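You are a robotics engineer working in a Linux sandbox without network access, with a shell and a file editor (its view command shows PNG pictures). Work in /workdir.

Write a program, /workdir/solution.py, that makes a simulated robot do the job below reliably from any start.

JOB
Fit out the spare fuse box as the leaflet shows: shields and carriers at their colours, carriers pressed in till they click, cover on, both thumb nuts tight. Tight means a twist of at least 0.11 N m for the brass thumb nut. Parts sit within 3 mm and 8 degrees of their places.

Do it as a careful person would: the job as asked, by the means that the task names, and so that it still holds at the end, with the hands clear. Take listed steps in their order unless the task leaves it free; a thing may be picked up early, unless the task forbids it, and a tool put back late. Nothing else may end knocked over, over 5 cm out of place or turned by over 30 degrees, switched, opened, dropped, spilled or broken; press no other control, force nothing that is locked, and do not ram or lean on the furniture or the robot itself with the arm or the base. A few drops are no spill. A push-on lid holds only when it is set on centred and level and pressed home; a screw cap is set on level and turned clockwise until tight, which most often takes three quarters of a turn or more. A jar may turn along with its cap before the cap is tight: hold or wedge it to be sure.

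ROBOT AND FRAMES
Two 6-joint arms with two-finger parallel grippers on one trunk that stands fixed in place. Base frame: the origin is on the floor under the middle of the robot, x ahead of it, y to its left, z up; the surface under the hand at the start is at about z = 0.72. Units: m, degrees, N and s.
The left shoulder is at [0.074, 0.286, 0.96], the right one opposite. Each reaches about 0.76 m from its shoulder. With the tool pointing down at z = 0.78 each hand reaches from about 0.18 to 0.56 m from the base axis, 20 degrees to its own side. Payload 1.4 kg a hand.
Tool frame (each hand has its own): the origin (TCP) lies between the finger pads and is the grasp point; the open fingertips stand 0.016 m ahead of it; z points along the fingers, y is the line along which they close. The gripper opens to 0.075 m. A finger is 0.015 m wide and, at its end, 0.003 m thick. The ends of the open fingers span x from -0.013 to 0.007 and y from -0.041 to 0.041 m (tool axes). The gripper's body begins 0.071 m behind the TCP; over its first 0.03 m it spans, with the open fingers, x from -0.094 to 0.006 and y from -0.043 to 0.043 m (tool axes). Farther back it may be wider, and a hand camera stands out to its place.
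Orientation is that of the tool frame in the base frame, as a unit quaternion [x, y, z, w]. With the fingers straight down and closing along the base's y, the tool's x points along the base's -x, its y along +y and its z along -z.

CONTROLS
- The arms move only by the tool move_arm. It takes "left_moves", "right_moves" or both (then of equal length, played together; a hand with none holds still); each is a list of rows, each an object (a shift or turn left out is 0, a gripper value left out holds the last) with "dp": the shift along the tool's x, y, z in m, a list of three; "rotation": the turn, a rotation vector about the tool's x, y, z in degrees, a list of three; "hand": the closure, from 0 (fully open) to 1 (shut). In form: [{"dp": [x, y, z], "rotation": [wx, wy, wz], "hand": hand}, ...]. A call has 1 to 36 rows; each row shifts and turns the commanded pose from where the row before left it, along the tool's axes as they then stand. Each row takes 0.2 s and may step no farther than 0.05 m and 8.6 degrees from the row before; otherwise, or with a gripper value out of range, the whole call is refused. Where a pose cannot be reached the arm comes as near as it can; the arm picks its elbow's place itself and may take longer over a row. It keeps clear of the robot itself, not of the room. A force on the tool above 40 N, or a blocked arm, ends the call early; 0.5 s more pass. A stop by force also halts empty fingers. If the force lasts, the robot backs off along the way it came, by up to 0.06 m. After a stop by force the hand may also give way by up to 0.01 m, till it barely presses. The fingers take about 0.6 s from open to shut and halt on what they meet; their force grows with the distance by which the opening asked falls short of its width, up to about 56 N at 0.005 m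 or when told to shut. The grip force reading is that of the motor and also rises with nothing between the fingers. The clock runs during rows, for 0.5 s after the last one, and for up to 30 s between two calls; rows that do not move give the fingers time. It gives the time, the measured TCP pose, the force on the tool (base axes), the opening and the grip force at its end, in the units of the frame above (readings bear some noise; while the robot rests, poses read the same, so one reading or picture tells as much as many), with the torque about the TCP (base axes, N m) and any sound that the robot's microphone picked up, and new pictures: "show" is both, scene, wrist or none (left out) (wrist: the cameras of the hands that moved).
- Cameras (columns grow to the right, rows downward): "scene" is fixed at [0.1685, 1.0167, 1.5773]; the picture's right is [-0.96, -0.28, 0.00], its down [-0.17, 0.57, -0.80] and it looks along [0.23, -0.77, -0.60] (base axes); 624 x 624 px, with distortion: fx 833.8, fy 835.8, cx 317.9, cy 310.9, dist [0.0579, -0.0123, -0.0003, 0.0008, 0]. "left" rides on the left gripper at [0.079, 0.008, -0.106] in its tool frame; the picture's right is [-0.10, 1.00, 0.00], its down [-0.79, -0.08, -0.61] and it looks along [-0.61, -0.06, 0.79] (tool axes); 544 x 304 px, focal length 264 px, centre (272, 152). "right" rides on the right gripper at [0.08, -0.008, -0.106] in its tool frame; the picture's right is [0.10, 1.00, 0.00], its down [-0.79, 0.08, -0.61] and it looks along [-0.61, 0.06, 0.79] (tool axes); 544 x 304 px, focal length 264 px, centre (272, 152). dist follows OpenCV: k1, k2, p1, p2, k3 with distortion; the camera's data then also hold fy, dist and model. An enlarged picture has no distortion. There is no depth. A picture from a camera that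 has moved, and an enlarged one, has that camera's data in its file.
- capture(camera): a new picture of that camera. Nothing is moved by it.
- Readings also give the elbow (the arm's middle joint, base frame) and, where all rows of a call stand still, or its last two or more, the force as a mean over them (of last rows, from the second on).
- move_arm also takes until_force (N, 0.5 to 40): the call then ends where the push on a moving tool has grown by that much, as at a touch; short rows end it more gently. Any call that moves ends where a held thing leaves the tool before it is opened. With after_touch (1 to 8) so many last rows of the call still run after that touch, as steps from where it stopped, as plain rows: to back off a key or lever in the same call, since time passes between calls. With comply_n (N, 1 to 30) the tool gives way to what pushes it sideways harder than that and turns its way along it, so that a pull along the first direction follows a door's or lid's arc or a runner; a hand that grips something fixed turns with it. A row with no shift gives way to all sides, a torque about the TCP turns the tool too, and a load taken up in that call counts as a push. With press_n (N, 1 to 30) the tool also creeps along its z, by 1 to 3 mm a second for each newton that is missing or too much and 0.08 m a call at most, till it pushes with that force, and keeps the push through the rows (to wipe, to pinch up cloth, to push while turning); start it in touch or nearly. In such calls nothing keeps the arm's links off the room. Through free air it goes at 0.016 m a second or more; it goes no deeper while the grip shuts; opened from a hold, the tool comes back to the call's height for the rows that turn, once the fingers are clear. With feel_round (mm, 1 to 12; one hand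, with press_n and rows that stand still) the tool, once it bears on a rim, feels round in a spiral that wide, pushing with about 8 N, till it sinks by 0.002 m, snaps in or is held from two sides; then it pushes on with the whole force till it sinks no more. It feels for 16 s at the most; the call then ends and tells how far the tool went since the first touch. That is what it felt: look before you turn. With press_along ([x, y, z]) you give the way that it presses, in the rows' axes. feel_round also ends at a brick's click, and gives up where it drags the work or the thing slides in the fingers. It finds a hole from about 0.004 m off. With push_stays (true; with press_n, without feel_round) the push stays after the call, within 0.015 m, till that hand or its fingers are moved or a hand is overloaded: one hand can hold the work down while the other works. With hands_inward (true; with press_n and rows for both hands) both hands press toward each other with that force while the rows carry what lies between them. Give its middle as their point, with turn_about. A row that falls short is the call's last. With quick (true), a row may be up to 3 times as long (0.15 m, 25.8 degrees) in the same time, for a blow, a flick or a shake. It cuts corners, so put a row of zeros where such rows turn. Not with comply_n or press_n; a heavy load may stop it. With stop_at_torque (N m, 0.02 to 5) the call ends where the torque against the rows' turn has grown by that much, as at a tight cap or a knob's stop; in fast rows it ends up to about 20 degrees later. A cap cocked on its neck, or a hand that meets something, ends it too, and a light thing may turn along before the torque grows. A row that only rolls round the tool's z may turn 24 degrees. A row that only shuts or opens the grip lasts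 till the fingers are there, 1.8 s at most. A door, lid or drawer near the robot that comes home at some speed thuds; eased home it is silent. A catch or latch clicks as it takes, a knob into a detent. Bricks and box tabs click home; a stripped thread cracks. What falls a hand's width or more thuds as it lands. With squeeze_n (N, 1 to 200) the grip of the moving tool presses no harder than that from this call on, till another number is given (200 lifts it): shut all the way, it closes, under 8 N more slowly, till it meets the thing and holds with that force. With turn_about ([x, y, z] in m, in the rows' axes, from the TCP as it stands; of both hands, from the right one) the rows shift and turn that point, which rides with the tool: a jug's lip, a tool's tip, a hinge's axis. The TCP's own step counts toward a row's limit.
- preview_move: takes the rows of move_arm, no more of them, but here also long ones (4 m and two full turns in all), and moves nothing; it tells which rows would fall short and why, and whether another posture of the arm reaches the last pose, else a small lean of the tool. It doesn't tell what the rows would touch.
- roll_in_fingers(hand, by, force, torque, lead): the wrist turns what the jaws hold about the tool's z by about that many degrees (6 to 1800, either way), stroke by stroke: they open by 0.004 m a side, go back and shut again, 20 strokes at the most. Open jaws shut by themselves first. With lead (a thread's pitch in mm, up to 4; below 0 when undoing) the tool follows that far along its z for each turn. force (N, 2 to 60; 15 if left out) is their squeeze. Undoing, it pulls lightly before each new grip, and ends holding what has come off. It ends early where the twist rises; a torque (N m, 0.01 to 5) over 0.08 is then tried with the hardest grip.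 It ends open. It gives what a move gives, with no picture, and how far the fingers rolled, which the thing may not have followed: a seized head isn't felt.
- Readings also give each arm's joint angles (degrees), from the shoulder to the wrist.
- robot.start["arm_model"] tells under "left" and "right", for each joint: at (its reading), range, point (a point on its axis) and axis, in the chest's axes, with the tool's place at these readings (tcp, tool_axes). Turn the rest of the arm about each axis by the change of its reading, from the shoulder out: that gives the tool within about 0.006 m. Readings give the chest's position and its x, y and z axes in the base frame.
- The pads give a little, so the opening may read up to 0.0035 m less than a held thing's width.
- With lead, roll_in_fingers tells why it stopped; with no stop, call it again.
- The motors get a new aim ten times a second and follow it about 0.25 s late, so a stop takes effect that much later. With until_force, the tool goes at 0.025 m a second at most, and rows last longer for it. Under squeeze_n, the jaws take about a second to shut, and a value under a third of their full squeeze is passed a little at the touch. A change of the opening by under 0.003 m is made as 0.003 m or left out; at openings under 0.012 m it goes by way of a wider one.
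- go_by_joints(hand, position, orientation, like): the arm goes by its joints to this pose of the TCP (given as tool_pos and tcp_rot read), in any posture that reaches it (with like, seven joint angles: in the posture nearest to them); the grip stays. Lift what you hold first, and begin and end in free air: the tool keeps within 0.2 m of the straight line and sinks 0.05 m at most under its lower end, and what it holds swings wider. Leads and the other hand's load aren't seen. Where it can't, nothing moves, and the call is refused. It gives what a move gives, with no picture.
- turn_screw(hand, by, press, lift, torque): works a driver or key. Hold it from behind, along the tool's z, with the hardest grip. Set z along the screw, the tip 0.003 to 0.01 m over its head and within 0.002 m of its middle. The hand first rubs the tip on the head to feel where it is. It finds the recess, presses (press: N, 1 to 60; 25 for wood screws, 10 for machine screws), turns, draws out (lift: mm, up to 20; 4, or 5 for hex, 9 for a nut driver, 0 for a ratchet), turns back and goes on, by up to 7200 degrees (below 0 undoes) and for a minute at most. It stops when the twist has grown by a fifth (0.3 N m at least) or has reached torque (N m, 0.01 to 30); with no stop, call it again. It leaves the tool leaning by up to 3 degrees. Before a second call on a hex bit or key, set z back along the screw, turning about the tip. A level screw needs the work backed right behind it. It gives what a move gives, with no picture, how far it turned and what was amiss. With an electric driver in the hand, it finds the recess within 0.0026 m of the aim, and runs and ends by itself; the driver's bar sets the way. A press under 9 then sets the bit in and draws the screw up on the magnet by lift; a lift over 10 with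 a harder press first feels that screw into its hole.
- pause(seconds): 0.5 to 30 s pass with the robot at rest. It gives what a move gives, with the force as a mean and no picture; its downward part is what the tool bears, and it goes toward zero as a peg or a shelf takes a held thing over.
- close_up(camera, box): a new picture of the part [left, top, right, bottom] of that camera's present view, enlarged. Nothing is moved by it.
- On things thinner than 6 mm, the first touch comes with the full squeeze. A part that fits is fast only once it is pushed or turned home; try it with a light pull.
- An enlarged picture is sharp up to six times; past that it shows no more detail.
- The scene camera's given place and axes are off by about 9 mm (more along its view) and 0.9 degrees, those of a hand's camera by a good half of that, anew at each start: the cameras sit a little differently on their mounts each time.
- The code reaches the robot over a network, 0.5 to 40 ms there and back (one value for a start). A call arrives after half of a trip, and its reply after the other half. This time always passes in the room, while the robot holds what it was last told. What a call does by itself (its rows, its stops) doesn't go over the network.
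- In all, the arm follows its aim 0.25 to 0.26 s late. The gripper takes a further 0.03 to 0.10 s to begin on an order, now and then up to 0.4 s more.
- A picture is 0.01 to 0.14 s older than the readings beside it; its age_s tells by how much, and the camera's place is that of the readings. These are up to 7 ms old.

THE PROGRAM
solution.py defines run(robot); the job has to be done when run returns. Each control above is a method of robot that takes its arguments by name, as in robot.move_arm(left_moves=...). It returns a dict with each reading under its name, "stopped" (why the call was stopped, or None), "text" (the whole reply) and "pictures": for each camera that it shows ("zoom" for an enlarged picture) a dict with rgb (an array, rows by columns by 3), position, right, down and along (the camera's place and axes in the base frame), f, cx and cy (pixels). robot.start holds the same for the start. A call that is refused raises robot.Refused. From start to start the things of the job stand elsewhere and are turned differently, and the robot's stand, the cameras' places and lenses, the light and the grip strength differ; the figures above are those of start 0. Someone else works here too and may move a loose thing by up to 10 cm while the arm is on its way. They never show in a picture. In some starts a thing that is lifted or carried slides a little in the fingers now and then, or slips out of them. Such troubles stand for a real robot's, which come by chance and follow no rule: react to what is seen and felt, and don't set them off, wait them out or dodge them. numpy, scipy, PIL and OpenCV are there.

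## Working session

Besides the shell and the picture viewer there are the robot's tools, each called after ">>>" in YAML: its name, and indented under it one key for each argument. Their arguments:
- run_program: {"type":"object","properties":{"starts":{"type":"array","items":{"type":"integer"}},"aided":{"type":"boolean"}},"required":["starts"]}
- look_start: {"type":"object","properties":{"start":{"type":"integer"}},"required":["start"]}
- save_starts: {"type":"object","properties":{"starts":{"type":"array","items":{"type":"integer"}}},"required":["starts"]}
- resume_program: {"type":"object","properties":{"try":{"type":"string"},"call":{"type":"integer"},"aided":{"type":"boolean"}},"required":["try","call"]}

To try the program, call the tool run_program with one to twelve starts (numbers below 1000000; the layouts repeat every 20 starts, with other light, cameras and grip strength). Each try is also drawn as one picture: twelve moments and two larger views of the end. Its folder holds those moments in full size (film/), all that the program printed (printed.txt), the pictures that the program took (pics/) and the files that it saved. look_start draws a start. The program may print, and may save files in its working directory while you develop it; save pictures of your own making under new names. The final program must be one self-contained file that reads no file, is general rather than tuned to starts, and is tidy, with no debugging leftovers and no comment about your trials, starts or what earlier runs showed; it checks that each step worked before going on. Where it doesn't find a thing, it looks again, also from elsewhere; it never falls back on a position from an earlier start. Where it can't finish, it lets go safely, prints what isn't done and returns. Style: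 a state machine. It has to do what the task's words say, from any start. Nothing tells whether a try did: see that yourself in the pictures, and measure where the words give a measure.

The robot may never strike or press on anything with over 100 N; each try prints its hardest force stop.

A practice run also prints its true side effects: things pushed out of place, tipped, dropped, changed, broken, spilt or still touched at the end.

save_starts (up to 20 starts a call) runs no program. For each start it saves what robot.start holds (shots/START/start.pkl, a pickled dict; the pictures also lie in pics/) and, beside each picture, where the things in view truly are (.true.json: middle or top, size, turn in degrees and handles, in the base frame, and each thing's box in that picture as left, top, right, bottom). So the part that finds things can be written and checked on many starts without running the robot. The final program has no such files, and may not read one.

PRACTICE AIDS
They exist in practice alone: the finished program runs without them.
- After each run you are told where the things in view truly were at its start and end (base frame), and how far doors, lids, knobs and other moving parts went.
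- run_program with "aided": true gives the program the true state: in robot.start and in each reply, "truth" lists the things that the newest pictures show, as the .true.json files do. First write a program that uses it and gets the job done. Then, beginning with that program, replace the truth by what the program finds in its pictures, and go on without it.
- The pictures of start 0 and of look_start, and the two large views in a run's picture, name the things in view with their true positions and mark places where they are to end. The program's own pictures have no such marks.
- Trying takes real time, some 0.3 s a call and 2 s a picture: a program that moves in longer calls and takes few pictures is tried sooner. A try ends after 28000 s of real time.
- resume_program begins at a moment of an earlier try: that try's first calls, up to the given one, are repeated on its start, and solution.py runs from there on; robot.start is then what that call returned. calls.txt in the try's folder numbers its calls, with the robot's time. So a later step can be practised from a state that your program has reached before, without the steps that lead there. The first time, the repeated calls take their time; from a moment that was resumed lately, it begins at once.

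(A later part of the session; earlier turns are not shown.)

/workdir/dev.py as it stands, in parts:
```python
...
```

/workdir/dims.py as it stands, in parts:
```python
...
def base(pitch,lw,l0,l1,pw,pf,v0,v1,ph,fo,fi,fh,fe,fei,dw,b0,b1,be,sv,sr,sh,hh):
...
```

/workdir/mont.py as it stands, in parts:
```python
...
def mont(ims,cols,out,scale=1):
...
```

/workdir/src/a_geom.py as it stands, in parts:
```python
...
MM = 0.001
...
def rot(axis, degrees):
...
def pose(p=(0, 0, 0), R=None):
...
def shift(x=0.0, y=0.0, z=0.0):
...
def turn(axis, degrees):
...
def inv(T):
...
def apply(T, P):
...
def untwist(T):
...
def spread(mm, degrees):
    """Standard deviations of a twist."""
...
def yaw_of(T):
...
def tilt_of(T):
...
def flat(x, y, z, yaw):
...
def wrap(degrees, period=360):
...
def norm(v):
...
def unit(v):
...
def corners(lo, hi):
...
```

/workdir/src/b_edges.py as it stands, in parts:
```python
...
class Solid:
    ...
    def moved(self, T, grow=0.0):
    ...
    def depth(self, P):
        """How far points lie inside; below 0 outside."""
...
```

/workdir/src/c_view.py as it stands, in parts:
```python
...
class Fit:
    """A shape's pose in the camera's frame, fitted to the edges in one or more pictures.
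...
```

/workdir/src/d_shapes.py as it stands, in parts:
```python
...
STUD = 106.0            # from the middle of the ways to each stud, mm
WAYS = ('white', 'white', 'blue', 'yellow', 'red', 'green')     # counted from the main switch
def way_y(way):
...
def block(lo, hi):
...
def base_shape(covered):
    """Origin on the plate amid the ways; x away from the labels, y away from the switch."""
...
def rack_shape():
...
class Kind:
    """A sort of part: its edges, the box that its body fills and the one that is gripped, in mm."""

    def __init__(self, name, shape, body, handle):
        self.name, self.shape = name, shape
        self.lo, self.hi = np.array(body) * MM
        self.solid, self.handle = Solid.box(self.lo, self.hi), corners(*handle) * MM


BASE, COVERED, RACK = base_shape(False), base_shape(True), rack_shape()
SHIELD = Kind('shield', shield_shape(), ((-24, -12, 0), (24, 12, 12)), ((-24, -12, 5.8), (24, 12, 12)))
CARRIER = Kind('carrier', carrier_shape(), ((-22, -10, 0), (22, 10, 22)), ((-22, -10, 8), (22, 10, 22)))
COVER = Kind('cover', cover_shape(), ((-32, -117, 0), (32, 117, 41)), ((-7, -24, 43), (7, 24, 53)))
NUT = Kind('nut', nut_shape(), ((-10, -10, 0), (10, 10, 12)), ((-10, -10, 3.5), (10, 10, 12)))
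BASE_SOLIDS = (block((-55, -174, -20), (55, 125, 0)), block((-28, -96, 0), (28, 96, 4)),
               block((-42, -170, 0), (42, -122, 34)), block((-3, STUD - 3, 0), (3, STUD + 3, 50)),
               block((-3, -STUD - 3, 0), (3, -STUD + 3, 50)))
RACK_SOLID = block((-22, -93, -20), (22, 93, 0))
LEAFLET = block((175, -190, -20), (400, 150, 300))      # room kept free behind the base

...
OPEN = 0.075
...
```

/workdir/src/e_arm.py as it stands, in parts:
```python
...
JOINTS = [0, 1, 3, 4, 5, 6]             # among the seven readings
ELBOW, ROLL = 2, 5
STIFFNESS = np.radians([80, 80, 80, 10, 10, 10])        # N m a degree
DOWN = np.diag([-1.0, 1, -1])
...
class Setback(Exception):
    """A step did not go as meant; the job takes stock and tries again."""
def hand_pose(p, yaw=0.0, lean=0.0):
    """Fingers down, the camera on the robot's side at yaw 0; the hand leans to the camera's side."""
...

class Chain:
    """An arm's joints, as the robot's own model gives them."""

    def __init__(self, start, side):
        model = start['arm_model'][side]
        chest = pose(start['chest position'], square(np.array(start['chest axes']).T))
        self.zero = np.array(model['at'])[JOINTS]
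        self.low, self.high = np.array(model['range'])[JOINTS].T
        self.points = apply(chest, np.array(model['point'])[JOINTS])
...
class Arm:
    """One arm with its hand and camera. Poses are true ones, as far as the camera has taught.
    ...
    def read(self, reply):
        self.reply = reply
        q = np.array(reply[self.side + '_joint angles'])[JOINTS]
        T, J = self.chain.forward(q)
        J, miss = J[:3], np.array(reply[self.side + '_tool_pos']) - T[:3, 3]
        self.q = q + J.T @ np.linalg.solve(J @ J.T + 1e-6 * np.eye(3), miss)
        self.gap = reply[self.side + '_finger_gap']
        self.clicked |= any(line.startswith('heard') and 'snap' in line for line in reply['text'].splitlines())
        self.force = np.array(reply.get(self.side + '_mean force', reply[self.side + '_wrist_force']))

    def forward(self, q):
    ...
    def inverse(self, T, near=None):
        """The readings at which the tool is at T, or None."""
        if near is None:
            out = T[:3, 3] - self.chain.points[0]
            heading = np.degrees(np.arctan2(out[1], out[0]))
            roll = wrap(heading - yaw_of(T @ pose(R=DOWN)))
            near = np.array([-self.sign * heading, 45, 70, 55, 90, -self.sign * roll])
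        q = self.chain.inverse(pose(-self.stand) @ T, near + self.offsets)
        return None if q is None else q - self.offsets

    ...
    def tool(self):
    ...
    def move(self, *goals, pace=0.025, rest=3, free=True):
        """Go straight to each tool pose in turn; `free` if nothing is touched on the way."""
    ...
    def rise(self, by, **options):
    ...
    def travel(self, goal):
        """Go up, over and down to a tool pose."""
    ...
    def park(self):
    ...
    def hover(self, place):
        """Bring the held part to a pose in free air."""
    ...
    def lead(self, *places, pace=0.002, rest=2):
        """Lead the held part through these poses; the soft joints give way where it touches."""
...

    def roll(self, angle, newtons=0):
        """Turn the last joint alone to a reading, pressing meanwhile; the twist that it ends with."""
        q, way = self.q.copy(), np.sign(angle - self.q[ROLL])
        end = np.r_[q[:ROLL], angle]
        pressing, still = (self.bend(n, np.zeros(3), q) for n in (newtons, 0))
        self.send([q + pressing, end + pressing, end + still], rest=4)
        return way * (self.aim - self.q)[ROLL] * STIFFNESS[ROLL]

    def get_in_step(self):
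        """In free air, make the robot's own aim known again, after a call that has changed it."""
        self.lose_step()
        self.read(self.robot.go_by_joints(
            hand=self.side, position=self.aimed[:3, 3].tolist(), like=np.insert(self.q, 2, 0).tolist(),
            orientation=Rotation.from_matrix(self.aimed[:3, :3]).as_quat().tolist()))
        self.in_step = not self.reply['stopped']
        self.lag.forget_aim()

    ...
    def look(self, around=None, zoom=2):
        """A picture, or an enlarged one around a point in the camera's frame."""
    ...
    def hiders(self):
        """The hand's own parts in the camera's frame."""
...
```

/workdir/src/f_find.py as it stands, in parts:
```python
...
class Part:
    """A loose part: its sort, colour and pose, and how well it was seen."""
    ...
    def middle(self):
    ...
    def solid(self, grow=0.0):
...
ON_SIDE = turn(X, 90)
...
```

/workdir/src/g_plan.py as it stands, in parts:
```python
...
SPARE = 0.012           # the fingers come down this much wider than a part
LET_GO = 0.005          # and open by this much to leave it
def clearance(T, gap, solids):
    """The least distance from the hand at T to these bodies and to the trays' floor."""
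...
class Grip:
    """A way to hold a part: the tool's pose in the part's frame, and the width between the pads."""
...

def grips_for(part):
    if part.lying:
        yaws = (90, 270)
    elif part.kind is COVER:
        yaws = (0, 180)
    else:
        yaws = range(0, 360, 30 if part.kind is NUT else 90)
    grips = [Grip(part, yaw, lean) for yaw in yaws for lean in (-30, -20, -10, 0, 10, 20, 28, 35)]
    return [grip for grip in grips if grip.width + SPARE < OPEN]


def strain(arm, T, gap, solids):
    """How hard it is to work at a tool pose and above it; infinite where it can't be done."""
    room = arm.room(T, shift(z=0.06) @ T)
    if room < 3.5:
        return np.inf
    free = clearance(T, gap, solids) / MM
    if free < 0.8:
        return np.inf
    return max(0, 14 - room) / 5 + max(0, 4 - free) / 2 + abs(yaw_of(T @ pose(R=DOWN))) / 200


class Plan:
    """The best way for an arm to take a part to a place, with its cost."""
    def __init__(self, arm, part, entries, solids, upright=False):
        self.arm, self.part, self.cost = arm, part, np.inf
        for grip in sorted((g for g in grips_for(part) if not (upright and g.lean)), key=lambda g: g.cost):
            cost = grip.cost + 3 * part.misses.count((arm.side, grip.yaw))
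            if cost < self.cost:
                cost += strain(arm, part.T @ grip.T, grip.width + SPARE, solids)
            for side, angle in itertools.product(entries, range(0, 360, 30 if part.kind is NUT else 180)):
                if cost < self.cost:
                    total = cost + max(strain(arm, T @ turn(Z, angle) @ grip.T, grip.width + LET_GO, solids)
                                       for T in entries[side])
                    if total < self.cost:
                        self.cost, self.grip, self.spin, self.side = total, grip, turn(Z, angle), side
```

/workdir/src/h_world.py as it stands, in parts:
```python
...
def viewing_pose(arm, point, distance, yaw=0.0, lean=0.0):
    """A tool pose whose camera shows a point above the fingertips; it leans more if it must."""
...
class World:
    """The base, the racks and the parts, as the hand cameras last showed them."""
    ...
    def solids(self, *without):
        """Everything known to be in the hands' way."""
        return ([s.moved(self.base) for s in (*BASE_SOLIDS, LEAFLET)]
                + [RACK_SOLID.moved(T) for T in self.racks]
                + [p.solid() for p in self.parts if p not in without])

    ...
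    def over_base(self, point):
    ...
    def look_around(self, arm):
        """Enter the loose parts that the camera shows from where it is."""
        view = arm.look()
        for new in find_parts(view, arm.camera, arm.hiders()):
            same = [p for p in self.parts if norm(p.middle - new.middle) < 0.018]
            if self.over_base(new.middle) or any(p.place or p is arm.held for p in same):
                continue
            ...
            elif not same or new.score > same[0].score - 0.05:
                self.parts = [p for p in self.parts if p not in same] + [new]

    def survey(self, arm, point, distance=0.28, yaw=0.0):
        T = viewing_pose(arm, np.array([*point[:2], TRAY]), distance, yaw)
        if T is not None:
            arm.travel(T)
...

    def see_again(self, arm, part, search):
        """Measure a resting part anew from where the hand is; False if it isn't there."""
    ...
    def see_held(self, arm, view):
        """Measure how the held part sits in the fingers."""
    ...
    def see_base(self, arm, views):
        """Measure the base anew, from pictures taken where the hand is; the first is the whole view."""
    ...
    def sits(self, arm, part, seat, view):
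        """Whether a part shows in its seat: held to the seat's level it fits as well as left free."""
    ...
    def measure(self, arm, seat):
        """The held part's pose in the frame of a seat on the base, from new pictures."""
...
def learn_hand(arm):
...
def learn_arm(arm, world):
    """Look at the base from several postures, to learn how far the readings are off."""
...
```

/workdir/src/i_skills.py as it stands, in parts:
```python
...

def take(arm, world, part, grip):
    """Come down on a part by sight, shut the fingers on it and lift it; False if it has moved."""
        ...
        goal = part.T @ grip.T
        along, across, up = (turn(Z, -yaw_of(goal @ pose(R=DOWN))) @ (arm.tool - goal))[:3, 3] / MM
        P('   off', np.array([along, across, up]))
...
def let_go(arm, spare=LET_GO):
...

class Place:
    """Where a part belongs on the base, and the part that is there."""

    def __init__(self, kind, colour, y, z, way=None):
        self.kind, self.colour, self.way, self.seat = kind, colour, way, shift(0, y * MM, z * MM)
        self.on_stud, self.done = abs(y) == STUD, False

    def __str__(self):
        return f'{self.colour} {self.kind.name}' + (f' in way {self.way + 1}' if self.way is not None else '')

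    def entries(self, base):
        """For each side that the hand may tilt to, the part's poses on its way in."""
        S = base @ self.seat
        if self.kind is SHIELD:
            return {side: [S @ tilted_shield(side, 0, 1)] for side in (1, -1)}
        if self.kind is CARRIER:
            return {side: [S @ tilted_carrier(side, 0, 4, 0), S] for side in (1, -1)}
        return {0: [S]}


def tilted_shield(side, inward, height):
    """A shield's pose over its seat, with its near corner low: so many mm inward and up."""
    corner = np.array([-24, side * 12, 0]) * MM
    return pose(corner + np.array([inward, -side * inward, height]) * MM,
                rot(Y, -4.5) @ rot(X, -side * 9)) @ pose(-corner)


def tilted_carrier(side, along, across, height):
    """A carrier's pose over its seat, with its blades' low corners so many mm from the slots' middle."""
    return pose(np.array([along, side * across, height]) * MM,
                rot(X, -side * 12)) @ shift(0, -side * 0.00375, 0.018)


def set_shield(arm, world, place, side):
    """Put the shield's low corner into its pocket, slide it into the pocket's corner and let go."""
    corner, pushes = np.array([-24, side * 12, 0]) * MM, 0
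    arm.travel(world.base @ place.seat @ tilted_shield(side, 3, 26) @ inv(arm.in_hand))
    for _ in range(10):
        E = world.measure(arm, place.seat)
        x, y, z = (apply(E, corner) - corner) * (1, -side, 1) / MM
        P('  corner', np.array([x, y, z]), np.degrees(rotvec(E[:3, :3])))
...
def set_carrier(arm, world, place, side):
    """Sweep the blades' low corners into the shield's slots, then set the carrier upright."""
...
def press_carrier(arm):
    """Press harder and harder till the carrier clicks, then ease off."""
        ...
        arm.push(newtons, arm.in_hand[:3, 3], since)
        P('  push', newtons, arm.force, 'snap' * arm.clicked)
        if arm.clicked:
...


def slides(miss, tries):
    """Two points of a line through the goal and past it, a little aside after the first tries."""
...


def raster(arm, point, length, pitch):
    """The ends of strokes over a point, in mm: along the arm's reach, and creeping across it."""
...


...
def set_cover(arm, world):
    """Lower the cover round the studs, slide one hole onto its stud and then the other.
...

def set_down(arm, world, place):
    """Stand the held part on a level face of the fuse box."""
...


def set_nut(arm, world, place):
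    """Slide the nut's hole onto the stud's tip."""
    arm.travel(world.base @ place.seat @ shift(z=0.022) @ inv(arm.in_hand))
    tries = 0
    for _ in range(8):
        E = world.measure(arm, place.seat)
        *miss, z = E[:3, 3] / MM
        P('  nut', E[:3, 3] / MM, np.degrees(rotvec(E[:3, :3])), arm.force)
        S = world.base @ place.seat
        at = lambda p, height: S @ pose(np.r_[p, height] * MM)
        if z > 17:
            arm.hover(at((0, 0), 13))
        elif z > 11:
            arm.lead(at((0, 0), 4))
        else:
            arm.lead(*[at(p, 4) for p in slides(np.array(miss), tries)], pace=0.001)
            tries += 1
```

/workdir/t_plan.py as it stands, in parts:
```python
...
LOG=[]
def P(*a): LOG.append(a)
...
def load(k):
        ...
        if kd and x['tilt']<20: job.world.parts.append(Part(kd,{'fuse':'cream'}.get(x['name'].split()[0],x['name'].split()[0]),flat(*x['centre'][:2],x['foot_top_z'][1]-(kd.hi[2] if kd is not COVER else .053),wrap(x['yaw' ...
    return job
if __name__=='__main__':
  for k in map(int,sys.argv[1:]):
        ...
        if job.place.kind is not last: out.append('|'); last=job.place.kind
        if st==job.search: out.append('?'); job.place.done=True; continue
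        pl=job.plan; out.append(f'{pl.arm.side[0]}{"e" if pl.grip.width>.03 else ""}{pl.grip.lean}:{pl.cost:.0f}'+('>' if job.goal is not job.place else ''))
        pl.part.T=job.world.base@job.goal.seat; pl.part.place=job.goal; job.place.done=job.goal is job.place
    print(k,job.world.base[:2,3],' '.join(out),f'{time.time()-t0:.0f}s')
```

View /workdir/v/a.png

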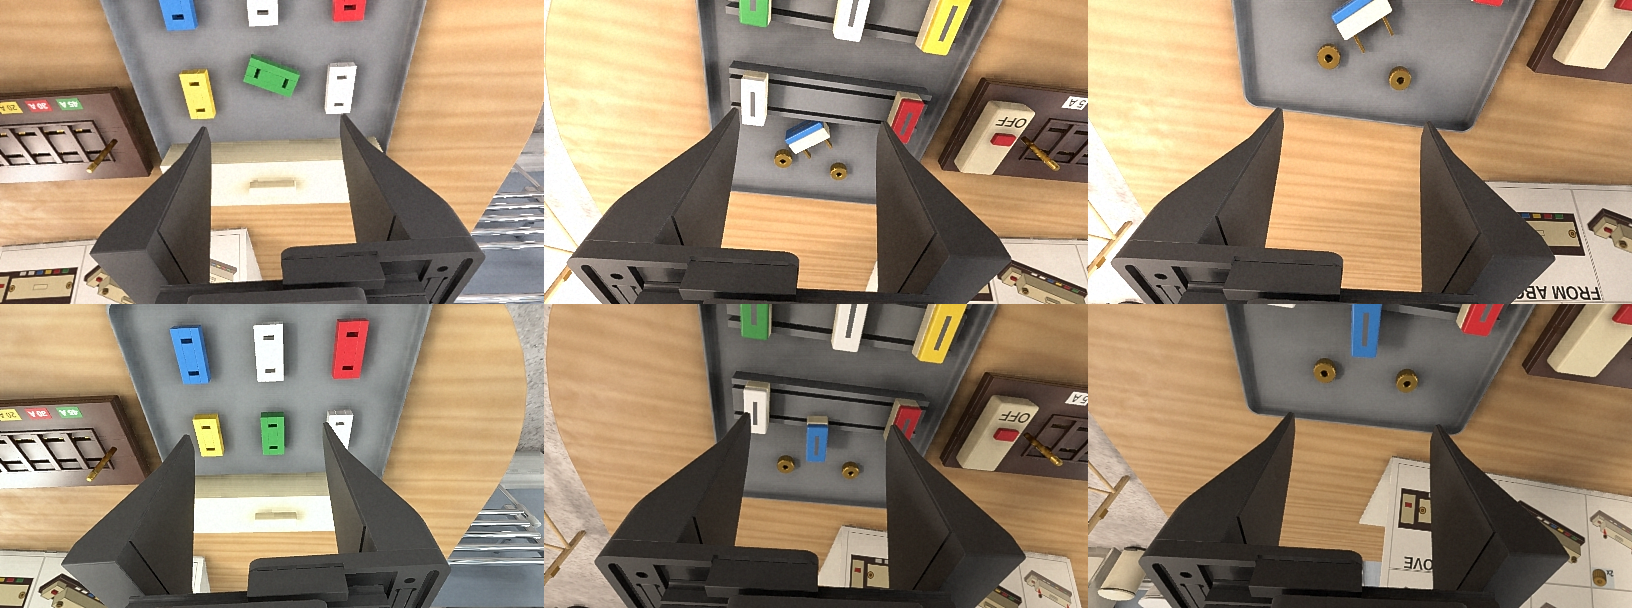

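```bash
cd /workdir && cp -r src src_old && python3 - <<'E'
import re
def sub(f,a,b,n=1):
    s=open(f).read(); assert a in s,(f,a); open(f,'w').write(s.replace(a,b) if n==0 else s.replace(a,b,n))
def cut(f,a,b,new):
    s=open(f).read(); i=s.index(a); j=s.index(b,i) if b else len(s); open(f,'w').write(s[:i]+new+s[j:])
e='src/e_arm.py'
sub(e,'ELBOW, ROLL = 2, 5\n','ELBOW = 2\n')
sub(e,'''class Chain:''','''def heading_of(T):
    return yaw_of(T @ pose(R=DOWN))


class Chain:''')
sub(e,'wrap(heading - yaw_of(T @ pose(R=DOWN)))','wrap(heading - heading_of(T))')
cut(e,'    def roll(self','    def get_in_step','''    def swing(self, axis, grip, heading, free):
        """Carry the hand round the z axis of a frame to a heading; `grip` is its pose in that frame."""
        start, end = heading_of(self.tool), heading
        angles = np.linspace(start, end, int(abs(end - start) / 6.1) + 2)[1:] - heading_of(axis @ grip)
        self.move(*(axis @ turn(Z, angle) @ grip for angle in angles), pace=0.05, free=free)

''')
sub(e,"        self.force = np.array(reply.get(self.side + '_mean force', reply[self.side + '_wrist_force']))\n","        self.twist = reply[self.side + '_moment'][2]\n")
sub('src/g_plan.py','abs(yaw_of(T @ pose(R=DOWN)))','abs(heading_of(T))')
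sub('src/g_plan.py','''    room = arm.room(T, shift(z=0.06) @ T)
''','''    if T[2, 2] > -0.72:
        return np.inf
    room = arm.room(T, shift(z=0.085) @ T)
''')
sub('src/g_plan.py','''                    total = cost + max(strain(arm, T @ turn(Z, angle) @ grip.T, grip.width + LET_GO, solids)
                                       for T in entries[side])
''','''                    total = cost + max(strain(arm, T @ turn(Z, angle) @ grip.T, grip.width + LET_GO, solids)
                                       for T in entries[side]) + (tilt_of(entries[side][-1]) / 30) ** 2
''')
i='src/i_skills.py'
sub(i,"-yaw_of(goal @ pose(R=DOWN))","-heading_of(goal)")
sub(i,"newtons, arm.force, 'snap'","newtons, 'snap'")
cut(i,'def slides(','def raster','')
cut(i,'def set_nut(',None,'''def set_nut(arm, world, place):
    """Stand the nut on the stud's tip and draw it to the middle till it sinks onto the thread."""
    def at(xy, height):
        return world.base @ place.seat @ pose(np.r_[xy, height] * MM)

    arm.travel(at((0, 0), 18) @ inv(arm.in_hand))
    way, pull = np.zeros(2), 2
    for _ in range(16):
        miss, z = np.split(world.measure(arm, place.seat)[:3, 3] / MM, [2])
        P('  nut', miss, z)
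        if z > 16 or norm(miss) > 5:
            arm.hover(at((0, 0), 13))
        elif z > 11.5:
            arm.lead(at((0, 0), 5.5))
        elif z > 8 or norm(miss) > 2.5:
            pull = max(4, pull - 3) if miss @ way > 1 else min(pull + 2, 10)
            way = way if norm(miss) < 1.2 and miss @ way < 0 else unit(-miss)
            arm.lead(at(way * pull, 5.5), pace=0.001)
        else:
            return arm.lead(at(miss, 4))
    raise Setback('the nut does not go onto its stud')


def stroke_ends(arm, seat):
    """The two headings between which a hand can be carried round a stud."""
    def reached(heading):
        return arm.room(flat(*seat[:3, 3], heading) @ TURNING) > 9

    runs = [list(run) for good, run in itertools.groupby(range(-160, 161, 10), reached) if good]
    run = max(runs, key=len, default=[0])
    return run[0], run[-1]


def grip_on_stud(arm, world, nut, heading):
    """Swing the open fingers round a nut on its stud, bring them to it by sight and shut them."""
    arm.swing(world.base @ nut.place.seat, TURNING, heading, free=True)
    world.see_base(arm, [arm.look()])
    if not (world.see_again(arm, nut, 4) or world.see_again(arm, nut, 9)):
        world.parts.remove(nut)
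        raise Setback('the nut is not on its stud')
    seat = world.base @ nut.place.seat
    goal = pose((*nut.T[:2, 3], seat[2, 3]), seat[:3, :3] @ rot(Z, heading - yaw_of(seat))) @ TURNING
    for _ in range(3):
        P('   off', (inv(goal) @ arm.tool)[:3, 3] / MM, 'nut at', (inv(seat) @ nut.T)[:3, 3] / MM)
        if (np.abs(inv(goal) @ arm.tool)[:3, 3] < np.array([2.5, 2.5, 1.8]) * MM).all():
            break
        arm.move(goal)
    arm.grip(0, 45)
    if arm.gap < 0.016:
        raise Setback('the fingers missed the nut')
    arm.in_hand = inv(arm.tool) @ nut.T
    arm.in_hand[1, 3] = 0


def turn_nut(arm, world, last, idle):
    """Turn the gripped nut clockwise, bit by bit, to the heading `last`; True once it is tight.

    `idle` gathers the twists read so far, most of which are only the joints' friction.
    """
    axis = pose((arm.tool @ arm.in_hand)[:3, 3], world.base[:3, :3])
    grip, heading = inv(axis) @ arm.tool, heading_of(arm.tool)
    while heading > last:
        heading = max(heading - (4 if idle[-1] > np.median(idle) + 0.08 else 18), last)
        arm.swing(shift(z=-0.002) @ axis, grip, heading, free=False)
        idle.append(arm.twist)
        if min(idle[-2:]) > np.median(idle) + TIGHT:
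            return True
    return False


def screw_down(arm, world, nut):
    """Screw a nut down its stud, stroke by stroke, till it bears the twist; the fingers end open."""
    last, first = stroke_ends(arm, world.base @ nut.place.seat)
    idle, gripped, arm.held = [0.05] * 5, arm.held is nut, None
    if not gripped:
        arm.travel(flat(*nut.T[:2, 3], nut.T[2, 3] + 0.025, first) @ TURNING)
        arm.grip(0.034)
        world.see_base(arm, [arm.look()])
        arm.move(shift(z=0.012) @ flat(*(world.base @ nut.place.seat)[:3, 3], first) @ TURNING)
    for stroke in range(4000 // max(first - last, 60)):
        if stroke or not gripped:
            grip_on_stud(arm, world, nut, first)
        n = len(idle)
        tight = turn_nut(arm, world, last, idle)
        P('  stroke', stroke, first, last, np.array(idle[n:]))
        nut.T = arm.tool @ arm.in_hand
        arm.grip(0.031)
        if tight:
            return arm.rise(0.03, pace=0.012, free=False)
    raise Setback('the nut does not get tight')
''')
sub('src/g_plan.py','def grips_for','''TURNING = shift(z=-0.0004) @ Grip(Part(NUT, 'brass', np.eye(4)), 0, 0).T     # the hand over a nut's seat


def grips_for''')
sub(i,"def take(","TIGHT = 0.19            # N m over the joints' friction, well above the 0.11 asked for\n\n\ndef take(")

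cut(i,'class Place:','def tilted_shield','''class Place:
    """Where a part belongs on the base."""

    def __init__(self, kind, colour, y, z, way=None):
        self.kind, self.colour, self.way, self.seat = kind, colour, way, shift(0, y * MM, z * MM)
        self.on_stud, self.done = abs(y) == STUD, False

    def __str__(self):
        return f'{self.colour} {self.kind.name}' + (f' in way {self.way + 1}' if self.way is not None else '')

    def where(self, world):
        return world.base @ self.seat

    def entries(self, world):
        """For each side that the part may tilt to, its poses on its way in."""
        S = self.where(world)
        if self.kind is SHIELD:
            return {side: [S @ tilted_shield(side, 0, 1)] for side in (1, -1)}
        if self.kind is CARRIER:
            return {side: [S @ tilted_carrier(side, 0, 4, 0), S] for side in (1, -1)}
        return {0: [S]}


class Rest:
    """Where a part is left for a while, in a rack or on a level face; let go tilted, it rights itself."""

    on_stud = done = False

    def __init__(self, kind, T, rack=None):
        self.kind, self.T, self.rack = kind, T, rack

    def where(self, world):
        return self.T

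    def tipped(self, tilt):
        """The part's pose there when it is tilted on one of its long edges."""
        edge = np.sign(-tilt) * self.kind.hi[1] * Y
        return self.T @ pose(edge, rot(X, tilt)) @ pose(-edge)

    def entries(self, world):
        return {tilt: [self.tipped(tilt)] for tilt in (0, 12, -12, 22, -22, 29, -29, 35, -35)}


''')
cut(i,'def set_down(','def set_nut','''def set_down(arm, T):
    """Stand the held part on a level face, by leading it a little below its pose there."""
    arm.travel(shift(z=0.015) @ T @ inv(arm.in_hand))
    arm.hover(shift(z=0.008) @ T)
    arm.lead(shift(z=-0.005) @ T, pace=0.003)
    let_go(arm)


def set_in_rack(arm, world, rest, tilt):
    """Sweep a carrier's blades across a rack's top till they drop into its slots, and let go."""
    corner = np.array([0, np.sign(-tilt) * 0.00375, -0.018])
    sunk, way = -apply(inv(rest.T) @ rest.tipped(tilt), corner)[2] / MM, 1

    def at(along, height):
        return rest.T @ shift(way * along * MM, 0, (sunk + height) * MM) @ inv(rest.T) @ rest.tipped(tilt)

    arm.travel(at(-3.5, 22) @ inv(arm.in_hand))
    for _ in range(14):
        near = arm.look(apply(inv(arm.mount), (0, 0, 0.022)))
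        world.see_held(arm, near)
        rest.T = world.see_rack(arm, rest.rack, [arm.look(), near]) @ rest.T
        x, _, z = apply(inv(rest.T) @ arm.tool @ arm.in_hand, corner) * (way, 1, 1) / MM
        P('  rack', x, z, sunk)
        if z < 3 - sunk:
            return let_go(arm, 0.01)
        if z < -2.5:
            arm.lead(at(0, -sunk - 3), pace=0.003)
        elif z > 9 or z > 2.5 and not -7 < x < -1:
            arm.hover(at(-3.5, 5))
        else:
            if x > 0:
                way, x = -way, -x
            arm.lead(at(min(x, -2), -3), at(5, -4.5), pace=0.0015)
    raise Setback(f'the {arm.held} does not go into the rack')


''')

h='src/h_world.py'
sub(h,"RACK_SOLID.moved(T) for T in self.racks","RACK.solid.moved(rack.T) for rack in self.racks")
sub(h,'''    def survey(self''','''    def find_racks(self, arm, view):
        """Enter the racks in which the carriers in this picture stand."""
        for part in self.parts:
            known = any(rack.solid(0.02).depth(part.T[:3, 3])[0] > 0 for rack in self.racks)
            if part.kind is CARRIER and not (part.lying or part.place or known):
                guesses = (inv(arm.camera) @ part.T @ shift(y=y) for y in (-0.07, 0, 0.07))
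                fit = max((Fit([view], RACK.shape, T, spread(3, 1.5), self.hiders(arm), reach=4) for T in guesses),
                          key=lambda fit: fit.score * (fit.count > 80))
                P('   rack?', part, fit.score, fit.count)
                if fit.score > 0.6 and fit.count > 80:
                    self.racks.append(Part(RACK, 'black', arm.camera @ fit.T))

    def see_rack(self, arm, rack, views):
        """Measure a rack anew; by what pose it was off."""
        fit = Fit(views, RACK.shape, inv(arm.camera) @ rack.T, spread(4, 1), self.hiders(arm), 3, 6)
        P('   rack', f'{fit.score:.2f}', fit.count, untwist(inv(rack.T) @ arm.camera @ fit.T) / spread(1, 1))
        if fit.score < 0.45:
            raise Setback('the rack is not clearly seen')
        before, rack.T = rack.T, arm.camera @ fit.T
        return rack.T @ inv(before)

    def survey(self''')
sub(h,'''                self.parts = [p for p in self.parts if p not in same] + [new]
''','''                self.parts = [p for p in self.parts if p not in same] + [new]
        self.find_racks(arm, view)
''')
d='src/d_shapes.py'
sub(d,"BASE, COVERED, RACK = base_shape(False), base_shape(True), rack_shape()\n","BASE, COVERED = base_shape(False), base_shape(True)\n")
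sub(d,"RACK_SOLID = block((-22, -93, -20), (22, 93, 0))\n","")
sub(d,"BASE_SOLIDS = (","RACK = Kind('rack', rack_shape(), ((-21.5, -92, -19), (21.5, 92, 0)))\nBASE_SOLIDS = (")
sub(d,"def __init__(self, name, shape, body, handle):","def __init__(self, name, shape, body, handle=None):")
sub(d,"corners(*handle) * MM","corners(*(handle or body)) * MM")
E
cat > src/j_job.py <<'E'


# ---------------------------------------------------------------- the job

class Job:
    """The state machine: each state is a method that returns the next one."""

    def __init__(self, robot):
        self.arms = self.left, self.right = Arm(robot, 'left'), Arm(robot, 'right')
        self.world = World()
        self.places = [Place(SHIELD, WAYS[way], way_y(way), 0, way) for way in (0, 1, 2, 5, 4, 3)]
        self.places += [Place(CARRIER, WAYS[way], way_y(way), 12, way) for way in (5, 4, 3, 2, 1, 0)]
        self.places += [Place(COVER, 'cream', 0, 0)]
        self.places += [Place(NUT, 'brass', side * STUD, 41) for side in (1, -1)]
        self.arm = self.part = self.place = self.plan = None
        self.goal = self.side = self.origin = None      # where the part in hand goes, and where it was
        self.setbacks = self.refits = self.searches = 0

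    def run(self):
        state = self.prepare
        while state:
            try:
                P('#', state.__name__, self.arms[0].reply['time'])
                state = state()
            except Setback as trouble:
                print(f'{state.__name__}: {trouble}')
                P('!!', trouble)
                self.setbacks += 1
                state = self.recover if self.setbacks < 8 else None

    def use(self, arm):
        """Make way for an arm."""
        if self.arm not in (None, arm):
            self.arm.park()
        self.arm = arm
        return arm

    def prepare(self):
        for arm in self.arms:
            arm.get_in_step()
            arm.park()
        for arm in (self.right, self.left):
            learn_hand(self.use(arm))
            learn_arm(arm, self.world)
            for x in (-0.09, 0.07):
                self.world.survey(arm, self.world.base[:3, 3] + (x, arm.sign * 0.31 - 0.025, 0))
        return self.choose

    def choose(self):
        """Pick the next place in the leaflet's order, a part for it, and an arm and a grip."""
        world = self.world
        place = self.place = next((place for place in self.places if not place.done), None)
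        if place is None:
            return self.finish
        parts = [p for p in world.parts if (p.kind, p.colour) == (place.kind, place.colour)
                 and not (p.place and p.place.done)]
        if not parts:
            return self.search
        parts = [p for p in parts if world.over_base(p.middle)][:1] or parts
        if place.on_stud and parts[0].place is place:
            self.part, self.goal = parts[0], place
            return self.tighten
        plans = [Plan(arm, part, place.entries(world), world.solids(part), place.on_stud)
                 for part in parts for arm in self.arms]
        self.plan, self.goal = min(plans, key=lambda plan: plan.cost), place
        if self.plan.cost > 3.5:
            self.choose_relay(parts)
        if self.plan.cost == np.inf:
            raise Setback(f'no arm can bring a part for the {place}')
        self.part, self.side = self.plan.part, self.plan.side
        P('==', self.part, '->', self.goal, self.plan.arm.side, round(self.plan.cost, 1), self.plan.grip.yaw, self.plan.grip.lean, self.plan.side)
        return self.pick

    def stops_for(self, part):
        """Where a part may be left on its way, to be taken on from there with a new grip."""
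        world = self.world
        if part.lying and part.kind is CARRIER:
            rests = [Rest(CARRIER, rack.T @ shift(y=y * MM), rack)
                     for rack in world.racks for y in (0, 35, -35, 70, -70)]
            return [rest for rest in rests
                    if all(norm(p.T[:2, 3] - rest.T[:2, 3]) > 0.045 for p in world.parts if p is not part)]
        if part.lying:
            yaw = np.degrees(np.arctan2(part.T[1, 0], part.T[0, 0]))
            return [Rest(part.kind, flat(*part.middle[:2], part.middle[2] - part.kind.hi[1], yaw))]
        if world.over_base(part.middle):
            return []
        if part.kind is NUT:
            return [Place(NUT, 'brass', y, 41) for y in (-70, 70)]
        return [p for p in self.places if p.kind is part.kind and not p.done and p is not self.place]

    def choose_relay(self, parts):
        """Go by way of a stop if that is easier than the direct way."""
        world, place, best = self.world, self.place, self.plan.cost
        for part in parts:
            solids = world.solids(part)
            for stop in self.stops_for(part):
                plan = min((Plan(arm, part, stop.entries(world), solids) for arm in self.arms),
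                           key=lambda plan: plan.cost)
                if plan.cost + 1 >= best:
                    continue
                left_there = Part(part.kind, part.colour, stop.where(world))
                onward = min(Plan(arm, left_there, place.entries(world), solids, place.on_stud).cost
                             for arm in self.arms)
                if part.lying:
                    onward = min(onward, 6)
                if plan.cost + 1 + onward / 2 < best:
                    best, self.plan, self.goal = plan.cost + 1 + onward / 2, plan, stop

    def search(self):
        """Look for a missing part, each time from elsewhere."""
        views = [(side * y, x, distance, yaw) for distance, yaw in ((0.28, 0), (0.22, 30), (0.33, -30))
                 for y in (0.31, 0.15, 0.42, 0) for x in (-0.09, 0.07) for side in (1, -1)]
        own = 1 if self.place.kind in (SHIELD, COVER) else -1
        views.sort(key=lambda view: (view[2] != 0.28, view[0] * own < 0))
        if self.searches == len(views):
            raise Setback(f'no part is seen for the {self.place}')
        y, x, distance, yaw = views[self.searches]
        self.searches += 1
        point = self.world.base[:3, 3] + (x, y - 0.025, 0)
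        self.world.survey(self.use(self.left if point[1] > 0 else self.right), point, distance, yaw)
        return self.choose

    def pick(self):
        arm, world, part, plan = self.use(self.plan.arm), self.world, self.part, self.plan
        if part.kind is COVER:
            arm.travel(world.base @ shift(z=0.02) @ plan.spin @ plan.grip.T)
            world.see_base(arm, [arm.look()])
        part.misses.append((arm.side, plan.grip.yaw))
        taken = take(arm, world, part, plan.grip)
        part.misses.pop()
        if not taken:
            return self.choose
        if isinstance(part.place, Place) and part.kind is CARRIER:
            P('  relayed')
        self.origin, part.place, self.refits, self.searches = part.T @ inv(plan.spin), None, 0, 0
        arm.in_hand = arm.in_hand @ inv(plan.spin)
        return self.fit

    def fit(self):
        """Bring the held part to its goal and leave it there."""
        arm, world, goal = self.arm, self.world, self.goal
        if isinstance(goal, Rest) and goal.rack:
            set_in_rack(arm, world, goal, self.side)
        elif isinstance(goal, Rest):
            set_down(arm, goal.tipped(self.side))
        elif goal.kind is SHIELD:
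            set_shield(arm, world, goal, self.side)
        elif goal.kind is CARRIER:
            set_carrier(arm, world, goal, self.side)
            if goal is self.place:
                press_carrier(arm)
                if not arm.clicked and world.measure(arm, goal.seat)[2, 3] > 0.003:
                    raise Setback(f'the {goal} does not click')
            let_go(arm)
        elif goal.kind is COVER:
            set_cover(arm, world)
        elif goal.on_stud:
            set_nut(arm, world, goal)
            self.part.place = goal
            return self.tighten
        else:
            arm.travel(goal.where(world) @ shift(z=0.02) @ inv(arm.in_hand))
            world.measure(arm, goal.seat)
            set_down(arm, goal.where(world))
        return self.check

    def tighten(self):
        if not self.arm.held:
            seat = self.goal.where(self.world)
            self.use(max(self.arms, key=lambda arm: np.ptp(stroke_ends(arm, seat))))
        screw_down(self.arm, self.world, self.part)
        return self.check

    def check(self):
        """Look whether the part sits where it should."""
        arm, world, part, goal = self.arm, self.world, self.part, self.goal
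        if isinstance(goal, Rest):
            world.parts.remove(part)
            world.survey(arm, part.middle, 0.22)
            return self.choose
        part.place = goal
        if part.kind is COVER:
            arm.travel(viewing_pose(arm, apply(world.base, (-0.02, 0, 0)), 0.25, lean=10))
        views = [arm.look()] + [arm.look(apply(inv(arm.camera), part.middle))] * (part.kind is not COVER)
        world.see_base(arm, views)
        if (world.sits(arm, part, goal.seat, views[-1]) or part.kind is CARRIER) and goal is self.place:
            part.T, goal.done, self.setbacks = goal.where(world), True, 0
        elif not world.see_again(arm, part, 4):
            world.parts.remove(part)
            raise Setback(f'the {part} is not where it was left')
        return self.choose

    def recover(self):
        """Get the hand clear, and go on with the part if it is still held."""
        arm, world, part = self.arm, self.world, self.arm.held
        if part is None or arm.clicked:
            arm.held = None
            arm.grip(min(arm.gap + 0.008, OPEN))
        else:
            arm.grip(0)
        arm.rise(0.035, pace=0.012, free=False)
        if not arm.in_step:
            arm.get_in_step()
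        if part is None:
            return self.choose
        if arm.clicked:
            return self.check
        if arm.gap < 0.008:
            print(f'the {part} has slipped out of the fingers')
            world.parts.remove(part)
            point, arm.held = arm.tool[:3, 3], None
            arm.grip(OPEN)
            world.survey(arm, point, 0.24)
            return self.choose
        self.refits += 1
        if self.refits == 3:
            self.goal, self.side = Rest(part.kind, self.origin), 0
        return self.fit

    def finish(self):
        self.arm.park()


def run(robot):
    Job(robot).run()
E
python3 - <<'E'
s=open('/workdir/t_plan.py').read()
s=s.replace("    return job\n","""        elif kd: job.world.parts.append(Part(kd,'blue',pose(x['centre'],rot(Z,x['yaw']+90+FLIP))@ON_SIDE@shift(z=-.002)))
    cs=[p for p in job.world.parts if p.kind is CARRIER and p.colour in('green','red')]
    for p in cs: job.world.racks.append(Part(RACK,'black',p.T@shift(y=.07 if p.colour=='green' else -.07)))
    return job
FLIP=0
""").replace("job.world.base@job.goal.seat; pl.part.place=job.goal","job.goal.where(job.world); pl.part.place=job.goal if isinstance(job.goal,Place) else None").replace("'>' if job.goal is not job.place else ''","('>' if isinstance(job.goal,Place) else f'R{pl.side}') if job.goal is not job.place else ''").replace("if st==job.search","if len(out)>40: break\n        if st==job.search").replace("s')\n","s',flush=True)\n")
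open('/workdir/t_plan.py','w').write(s)
E
cat > t.py <<'E'
from t_plan import *
import cProfile,pstats
job=load(4)
for p in job.places[:9]: p.done=True
job.world.parts=[p for p in job.world.parts if not(p.kind is SHIELD or p.colour in('green','red','yellow'))]
cProfile.run('job.choose()','/tmp/prof'); print(LOG); pstats.Stats('/tmp/prof').sort_stats('cumtime').print_stats(16)
E
python3 t.py | cut -c1-150
```

```text
Traceback (most recent call last):
  File "/workdir/t.py", line 6, in <module>
    cProfile.run('job.choose()','/tmp/prof'); print(LOG); pstats.Stats('/tmp/prof').sort_stats('cumtime').print_stats(16)
    ~~~~~~~~~~~~^^^^^^^^^^^^^^^^^^^^^^^^^^^^
  File "<string>", line 1, in <module>
  File "<string>", line 1799, in choose
t_plan.Setback: no arm can bring a part for the blue carrier in way 3
```

```bash
cd /workdir && cat > t.py <<'E'
import t_plan
from t_plan import *
for k in (4,6,10,13,14):
  for flip in (0,180):
    t_plan.FLIP=flip; job=t_plan.load(k); w=job.world
    w.parts=[p for p in w.parts if not(p.kind is SHIELD or p.colour in('green','red','yellow'))]
    part=[p for p in w.parts if p.lying][0]; sol=w.solids(part); arm=job.right
    cap=part.T[:3,2]; out=[]
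    for yaw in (90,270):
      for lean in (-40,-35,-30,-20,-10,0,10,20,30,35,40,45):
        g=Grip(part,yaw,lean); T=part.T@g.T; toward=np.degrees(np.arcsin(-T[:3,2]@cap))
        if toward>5: out.append(f'{lean}:{arm.room(T):.0f}/{arm.room(shift(z=.085)@T):.0f}/{clearance(T,g.width+SPARE,sol)/MM:.0f}')
    print(k,part.middle[:2],'cap az %.0f'%np.degrees(np.arctan2(cap[1],cap[0])),' '.join(out))
  for r in w.racks:
    out=[]
    for hd in (90,-90):
      for lean in (-40,-30,30,40,45):
        T=r.T@hand_pose((0,0,.02),hd,lean); out.append(f'{hd},{lean}:{arm.room(T):.0f}/{arm.room(shift(z=.085)@T):.0f}/{clearance(T,.05,sol)/MM:.0f}')
    print('    rack',r.T[:2,3],' '.join(out))
E
python3 t.py
```

```text
4 [ 0.49 -0.33] cap az 47 10:-10/-10/1 20:-14/-14/1 30:-20/-20/1 35:-23/-23/1 40:-26/-26/1 45:-9/-9/2 -40:-9/-9/2 -35:-9/-9/2 -30:-9/-9/1 -20:10/-0/1 -10:20/16/1
4 [ 0.47 -0.35] cap az -133 10:35/32/-5 20:39/36/-5 30:43/40/-6 35:44/42/-7 40:46/44/-7 45:47/45/-8 -40:7/7/-9 -35:6/6/-9 -30:6/6/-9 -20:3/3/-9 -10:0/0/-9
    rack [ 0.34 -0.32] 90,-40:47/36/3 90,-30:50/40/3 90,30:14/14/3 90,40:6/6/3 90,45:1/1/3 -90,-40:45/31/3 -90,-30:48/36/3 -90,30:21/21/3 -90,40:13/13/3 -90,45:8/8/3
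    rack [ 0.43 -0.33] 90,-40:36/29/3 90,-30:38/33/3 90,30:17/17/3 90,40:11/11/4 90,45:7/7/4 -90,-40:33/25/2 -90,-30:36/29/3 -90,30:23/23/3 -90,40:16/16/3 -90,45:13/13/2
6 [ 0.54 -0.3 ] cap az 4 10:-58/-58/4 20:-58/-9/6 30:-9/-9/6 35:-9/-9/6 40:-9/-9/6 45:-9/-9/5 -40:-9/-9/-5 -35:-9/-9/-3 -30:-9/-9/-2 -20:-9/-9/-0 -10:-9/-9/2
6 [ 0.52 -0.3 ] cap az -176 10:26/23/2 20:34/32/1 30:42/39/-2 35:45/43/-4 40:48/46/-6 45:50/49/-3 -40:-57/-57/-9 -35:-57/-57/-9 -30:-57/-57/-9 -20:-57/-57/-7 -10:-57/-57/-5
    rack [ 0.4  -0.29] 90,-40:40/31/3 90,-30:42/35/3 90,30:17/17/3 90,40:10/10/3 90,45:6/6/3 -90,-40:38/28/3 -90,-30:41/33/3 -90,30:21/21/3 -90,40:14/14/3 -90,45:10/10/3
    rack [ 0.49 -0.29] 90,-40:25/21/3 90,-30:28/25/3 90,30:20/20/4 90,40:14/14/4 90,45:10/10/4 -90,-40:24/18/3 -90,-30:27/22/3 -90,30:22/22/3 -90,40:17/17/4 -90,45:14/14/4
10 [ 0.52 -0.31] cap az -171 10:25/22/6 20:34/31/4 30:41/39/-2 35:44/42/-8 40:47/46/-8 45:50/48/-3 -40:-50/-50/-9 -35:-49/-49/-9 -30:-49/-49/-9 -20:-49/-49/-7 -10:-49/-49/-5
10 [ 0.54 -0.31] cap az 9 10:-52/-52/6 20:-53/-9/6 30:-9/-9/6 35:-9/-9/6 40:-9/-9/6 45:-9/-9/5 -40:-9/-9/-3 -35:-9/-9/-2 -30:-9/-9/-1 -20:-9/-9/2 -10:-9/-9/5
    rack [ 0.4  -0.34] 90,-40:42/36/3 90,-30:44/39/3 90,30:13/13/3 90,40:5/5/3 90,45:1/1/3 -90,-40:36/24/3 -90,-30:39/30/3 -90,30:26/26/3 -90,40:20/20/3 -90,45:16/16/3
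    rack [ 0.48 -0.34] 90,-40:28/26/4 90,-30:31/29/4 90,30:16/16/4 90,40:9/9/4 90,45:6/6/4 -90,-40:22/14/3 -90,-30:25/19/4 -90,30:26/26/4 -90,40:21/21/4 -90,45:18/18/4
13 [ 0.52 -0.18] cap az 179 10:23/20/5 20:32/30/4 30:39/37/-2 35:43/41/-5 40:45/44/-7 45:48/47/-3 -40:-45/-45/-9 -35:-44/-44/-9 -30:-44/-44/-8 -20:-44/-44/-7 -10:-44/-44/-5
13 [ 0.54 -0.18] cap az -1 10:-47/-47/6 20:-49/-9/6 30:-9/-9/6 35:-9/-9/6 40:-9/-9/6 45:-9/-9/5 -40:-9/-9/-4 -35:-9/-9/-3 -30:-9/-9/-2 -20:-9/-9/-0 -10:-9/-9/2
    rack [ 0.4  -0.18] 90,-40:22/10/3 90,-30:32/19/3 90,30:42/42/3 90,40:37/37/3 90,45:35/35/3 -90,-40:34/34/3 -90,-30:29/29/3 -90,30:-1/-1/3 -90,40:-8/-8/3 -90,45:-12/-12/3
    rack [ 0.48 -0.18] 90,-40:5/-6/4 90,-30:15/5/4 90,30:34/30/4 90,40:34/31/4 90,45:33/32/4 -90,-40:33/32/3 -90,-30:29/29/4 -90,30:4/4/4 -90,40:-2/-2/4 -90,45:-6/-6/4
14 [ 0.48 -0.15] cap az -37 10:-5/-5/5 20:-10/-10/6 30:-15/-15/6 35:-18/-18/6 40:-21/-9/6 45:-9/-9/5 -40:-9/-9/5 -35:-9/-9/5 -30:-9/-9/5 -20:5/-8/5 -10:16/12/5
14 [ 0.47 -0.14] cap az 143 10:31/28/-2 20:35/33/-3 30:39/36/-4 35:40/38/-5 40:41/39/-5 45:42/41/-6 -40:12/12/-9 -35:12/12/-9 -30:11/11/-9 -20:8/8/-9 -10:5/5/-8
    rack [ 0.34 -0.12] 90,-40:11/0/3 90,-30:23/11/3 90,30:44/50/3 90,40:39/45/3 90,45:37/42/3 -90,-40:10/10/3 -90,-30:8/8/3 -90,30:-20/-20/3 -90,40:-26/-26/3 -90,45:-30/-30/3
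    rack [ 0.42 -0.13] 90,-40:-5/-15/3 90,-30:12/-0/3 90,30:43/39/3 90,40:45/42/4 90,45:46/43/4 -90,-40:15/15/3 -90,-30:13/13/3 -90,30:-12/-12/3 -90,40:-18/-18/4 -90,45:-22/-22/4
```

```bash
cd /workdir && cat > t1.py <<'E'
from t_plan import *
ims=[]
for k in (0,1,4,6,7,10,12,13,14,11):
    s=pickle.load(open(f'shots/{k}/start.pkl','rb')); p=s['pictures']['scene']; job=load(k)
    R=np.array([p[a] for a in('right','down','along')]); im=p['rgb'].copy()
    Q=apply(job.world.base,np.array([(-160,-130,-20),(-160,90,-20),(-65,90,-20),(-65,-130,-20)])*MM); C=(Q-p['position'])@R.T; uv=C[:,:2]/C[:,2:]*p['f']+(p['cx'],p['cy'])
    cv2.polylines(im,[uv.astype(np.int32)],True,(255,0,255),1); ims.append(cv2.resize(im[60:560,60:560],(380,380),interpolation=cv2.INTER_AREA))
mont(ims,5,'v/a.png')
E
python3 t1.py
```

```text
(no output)
```

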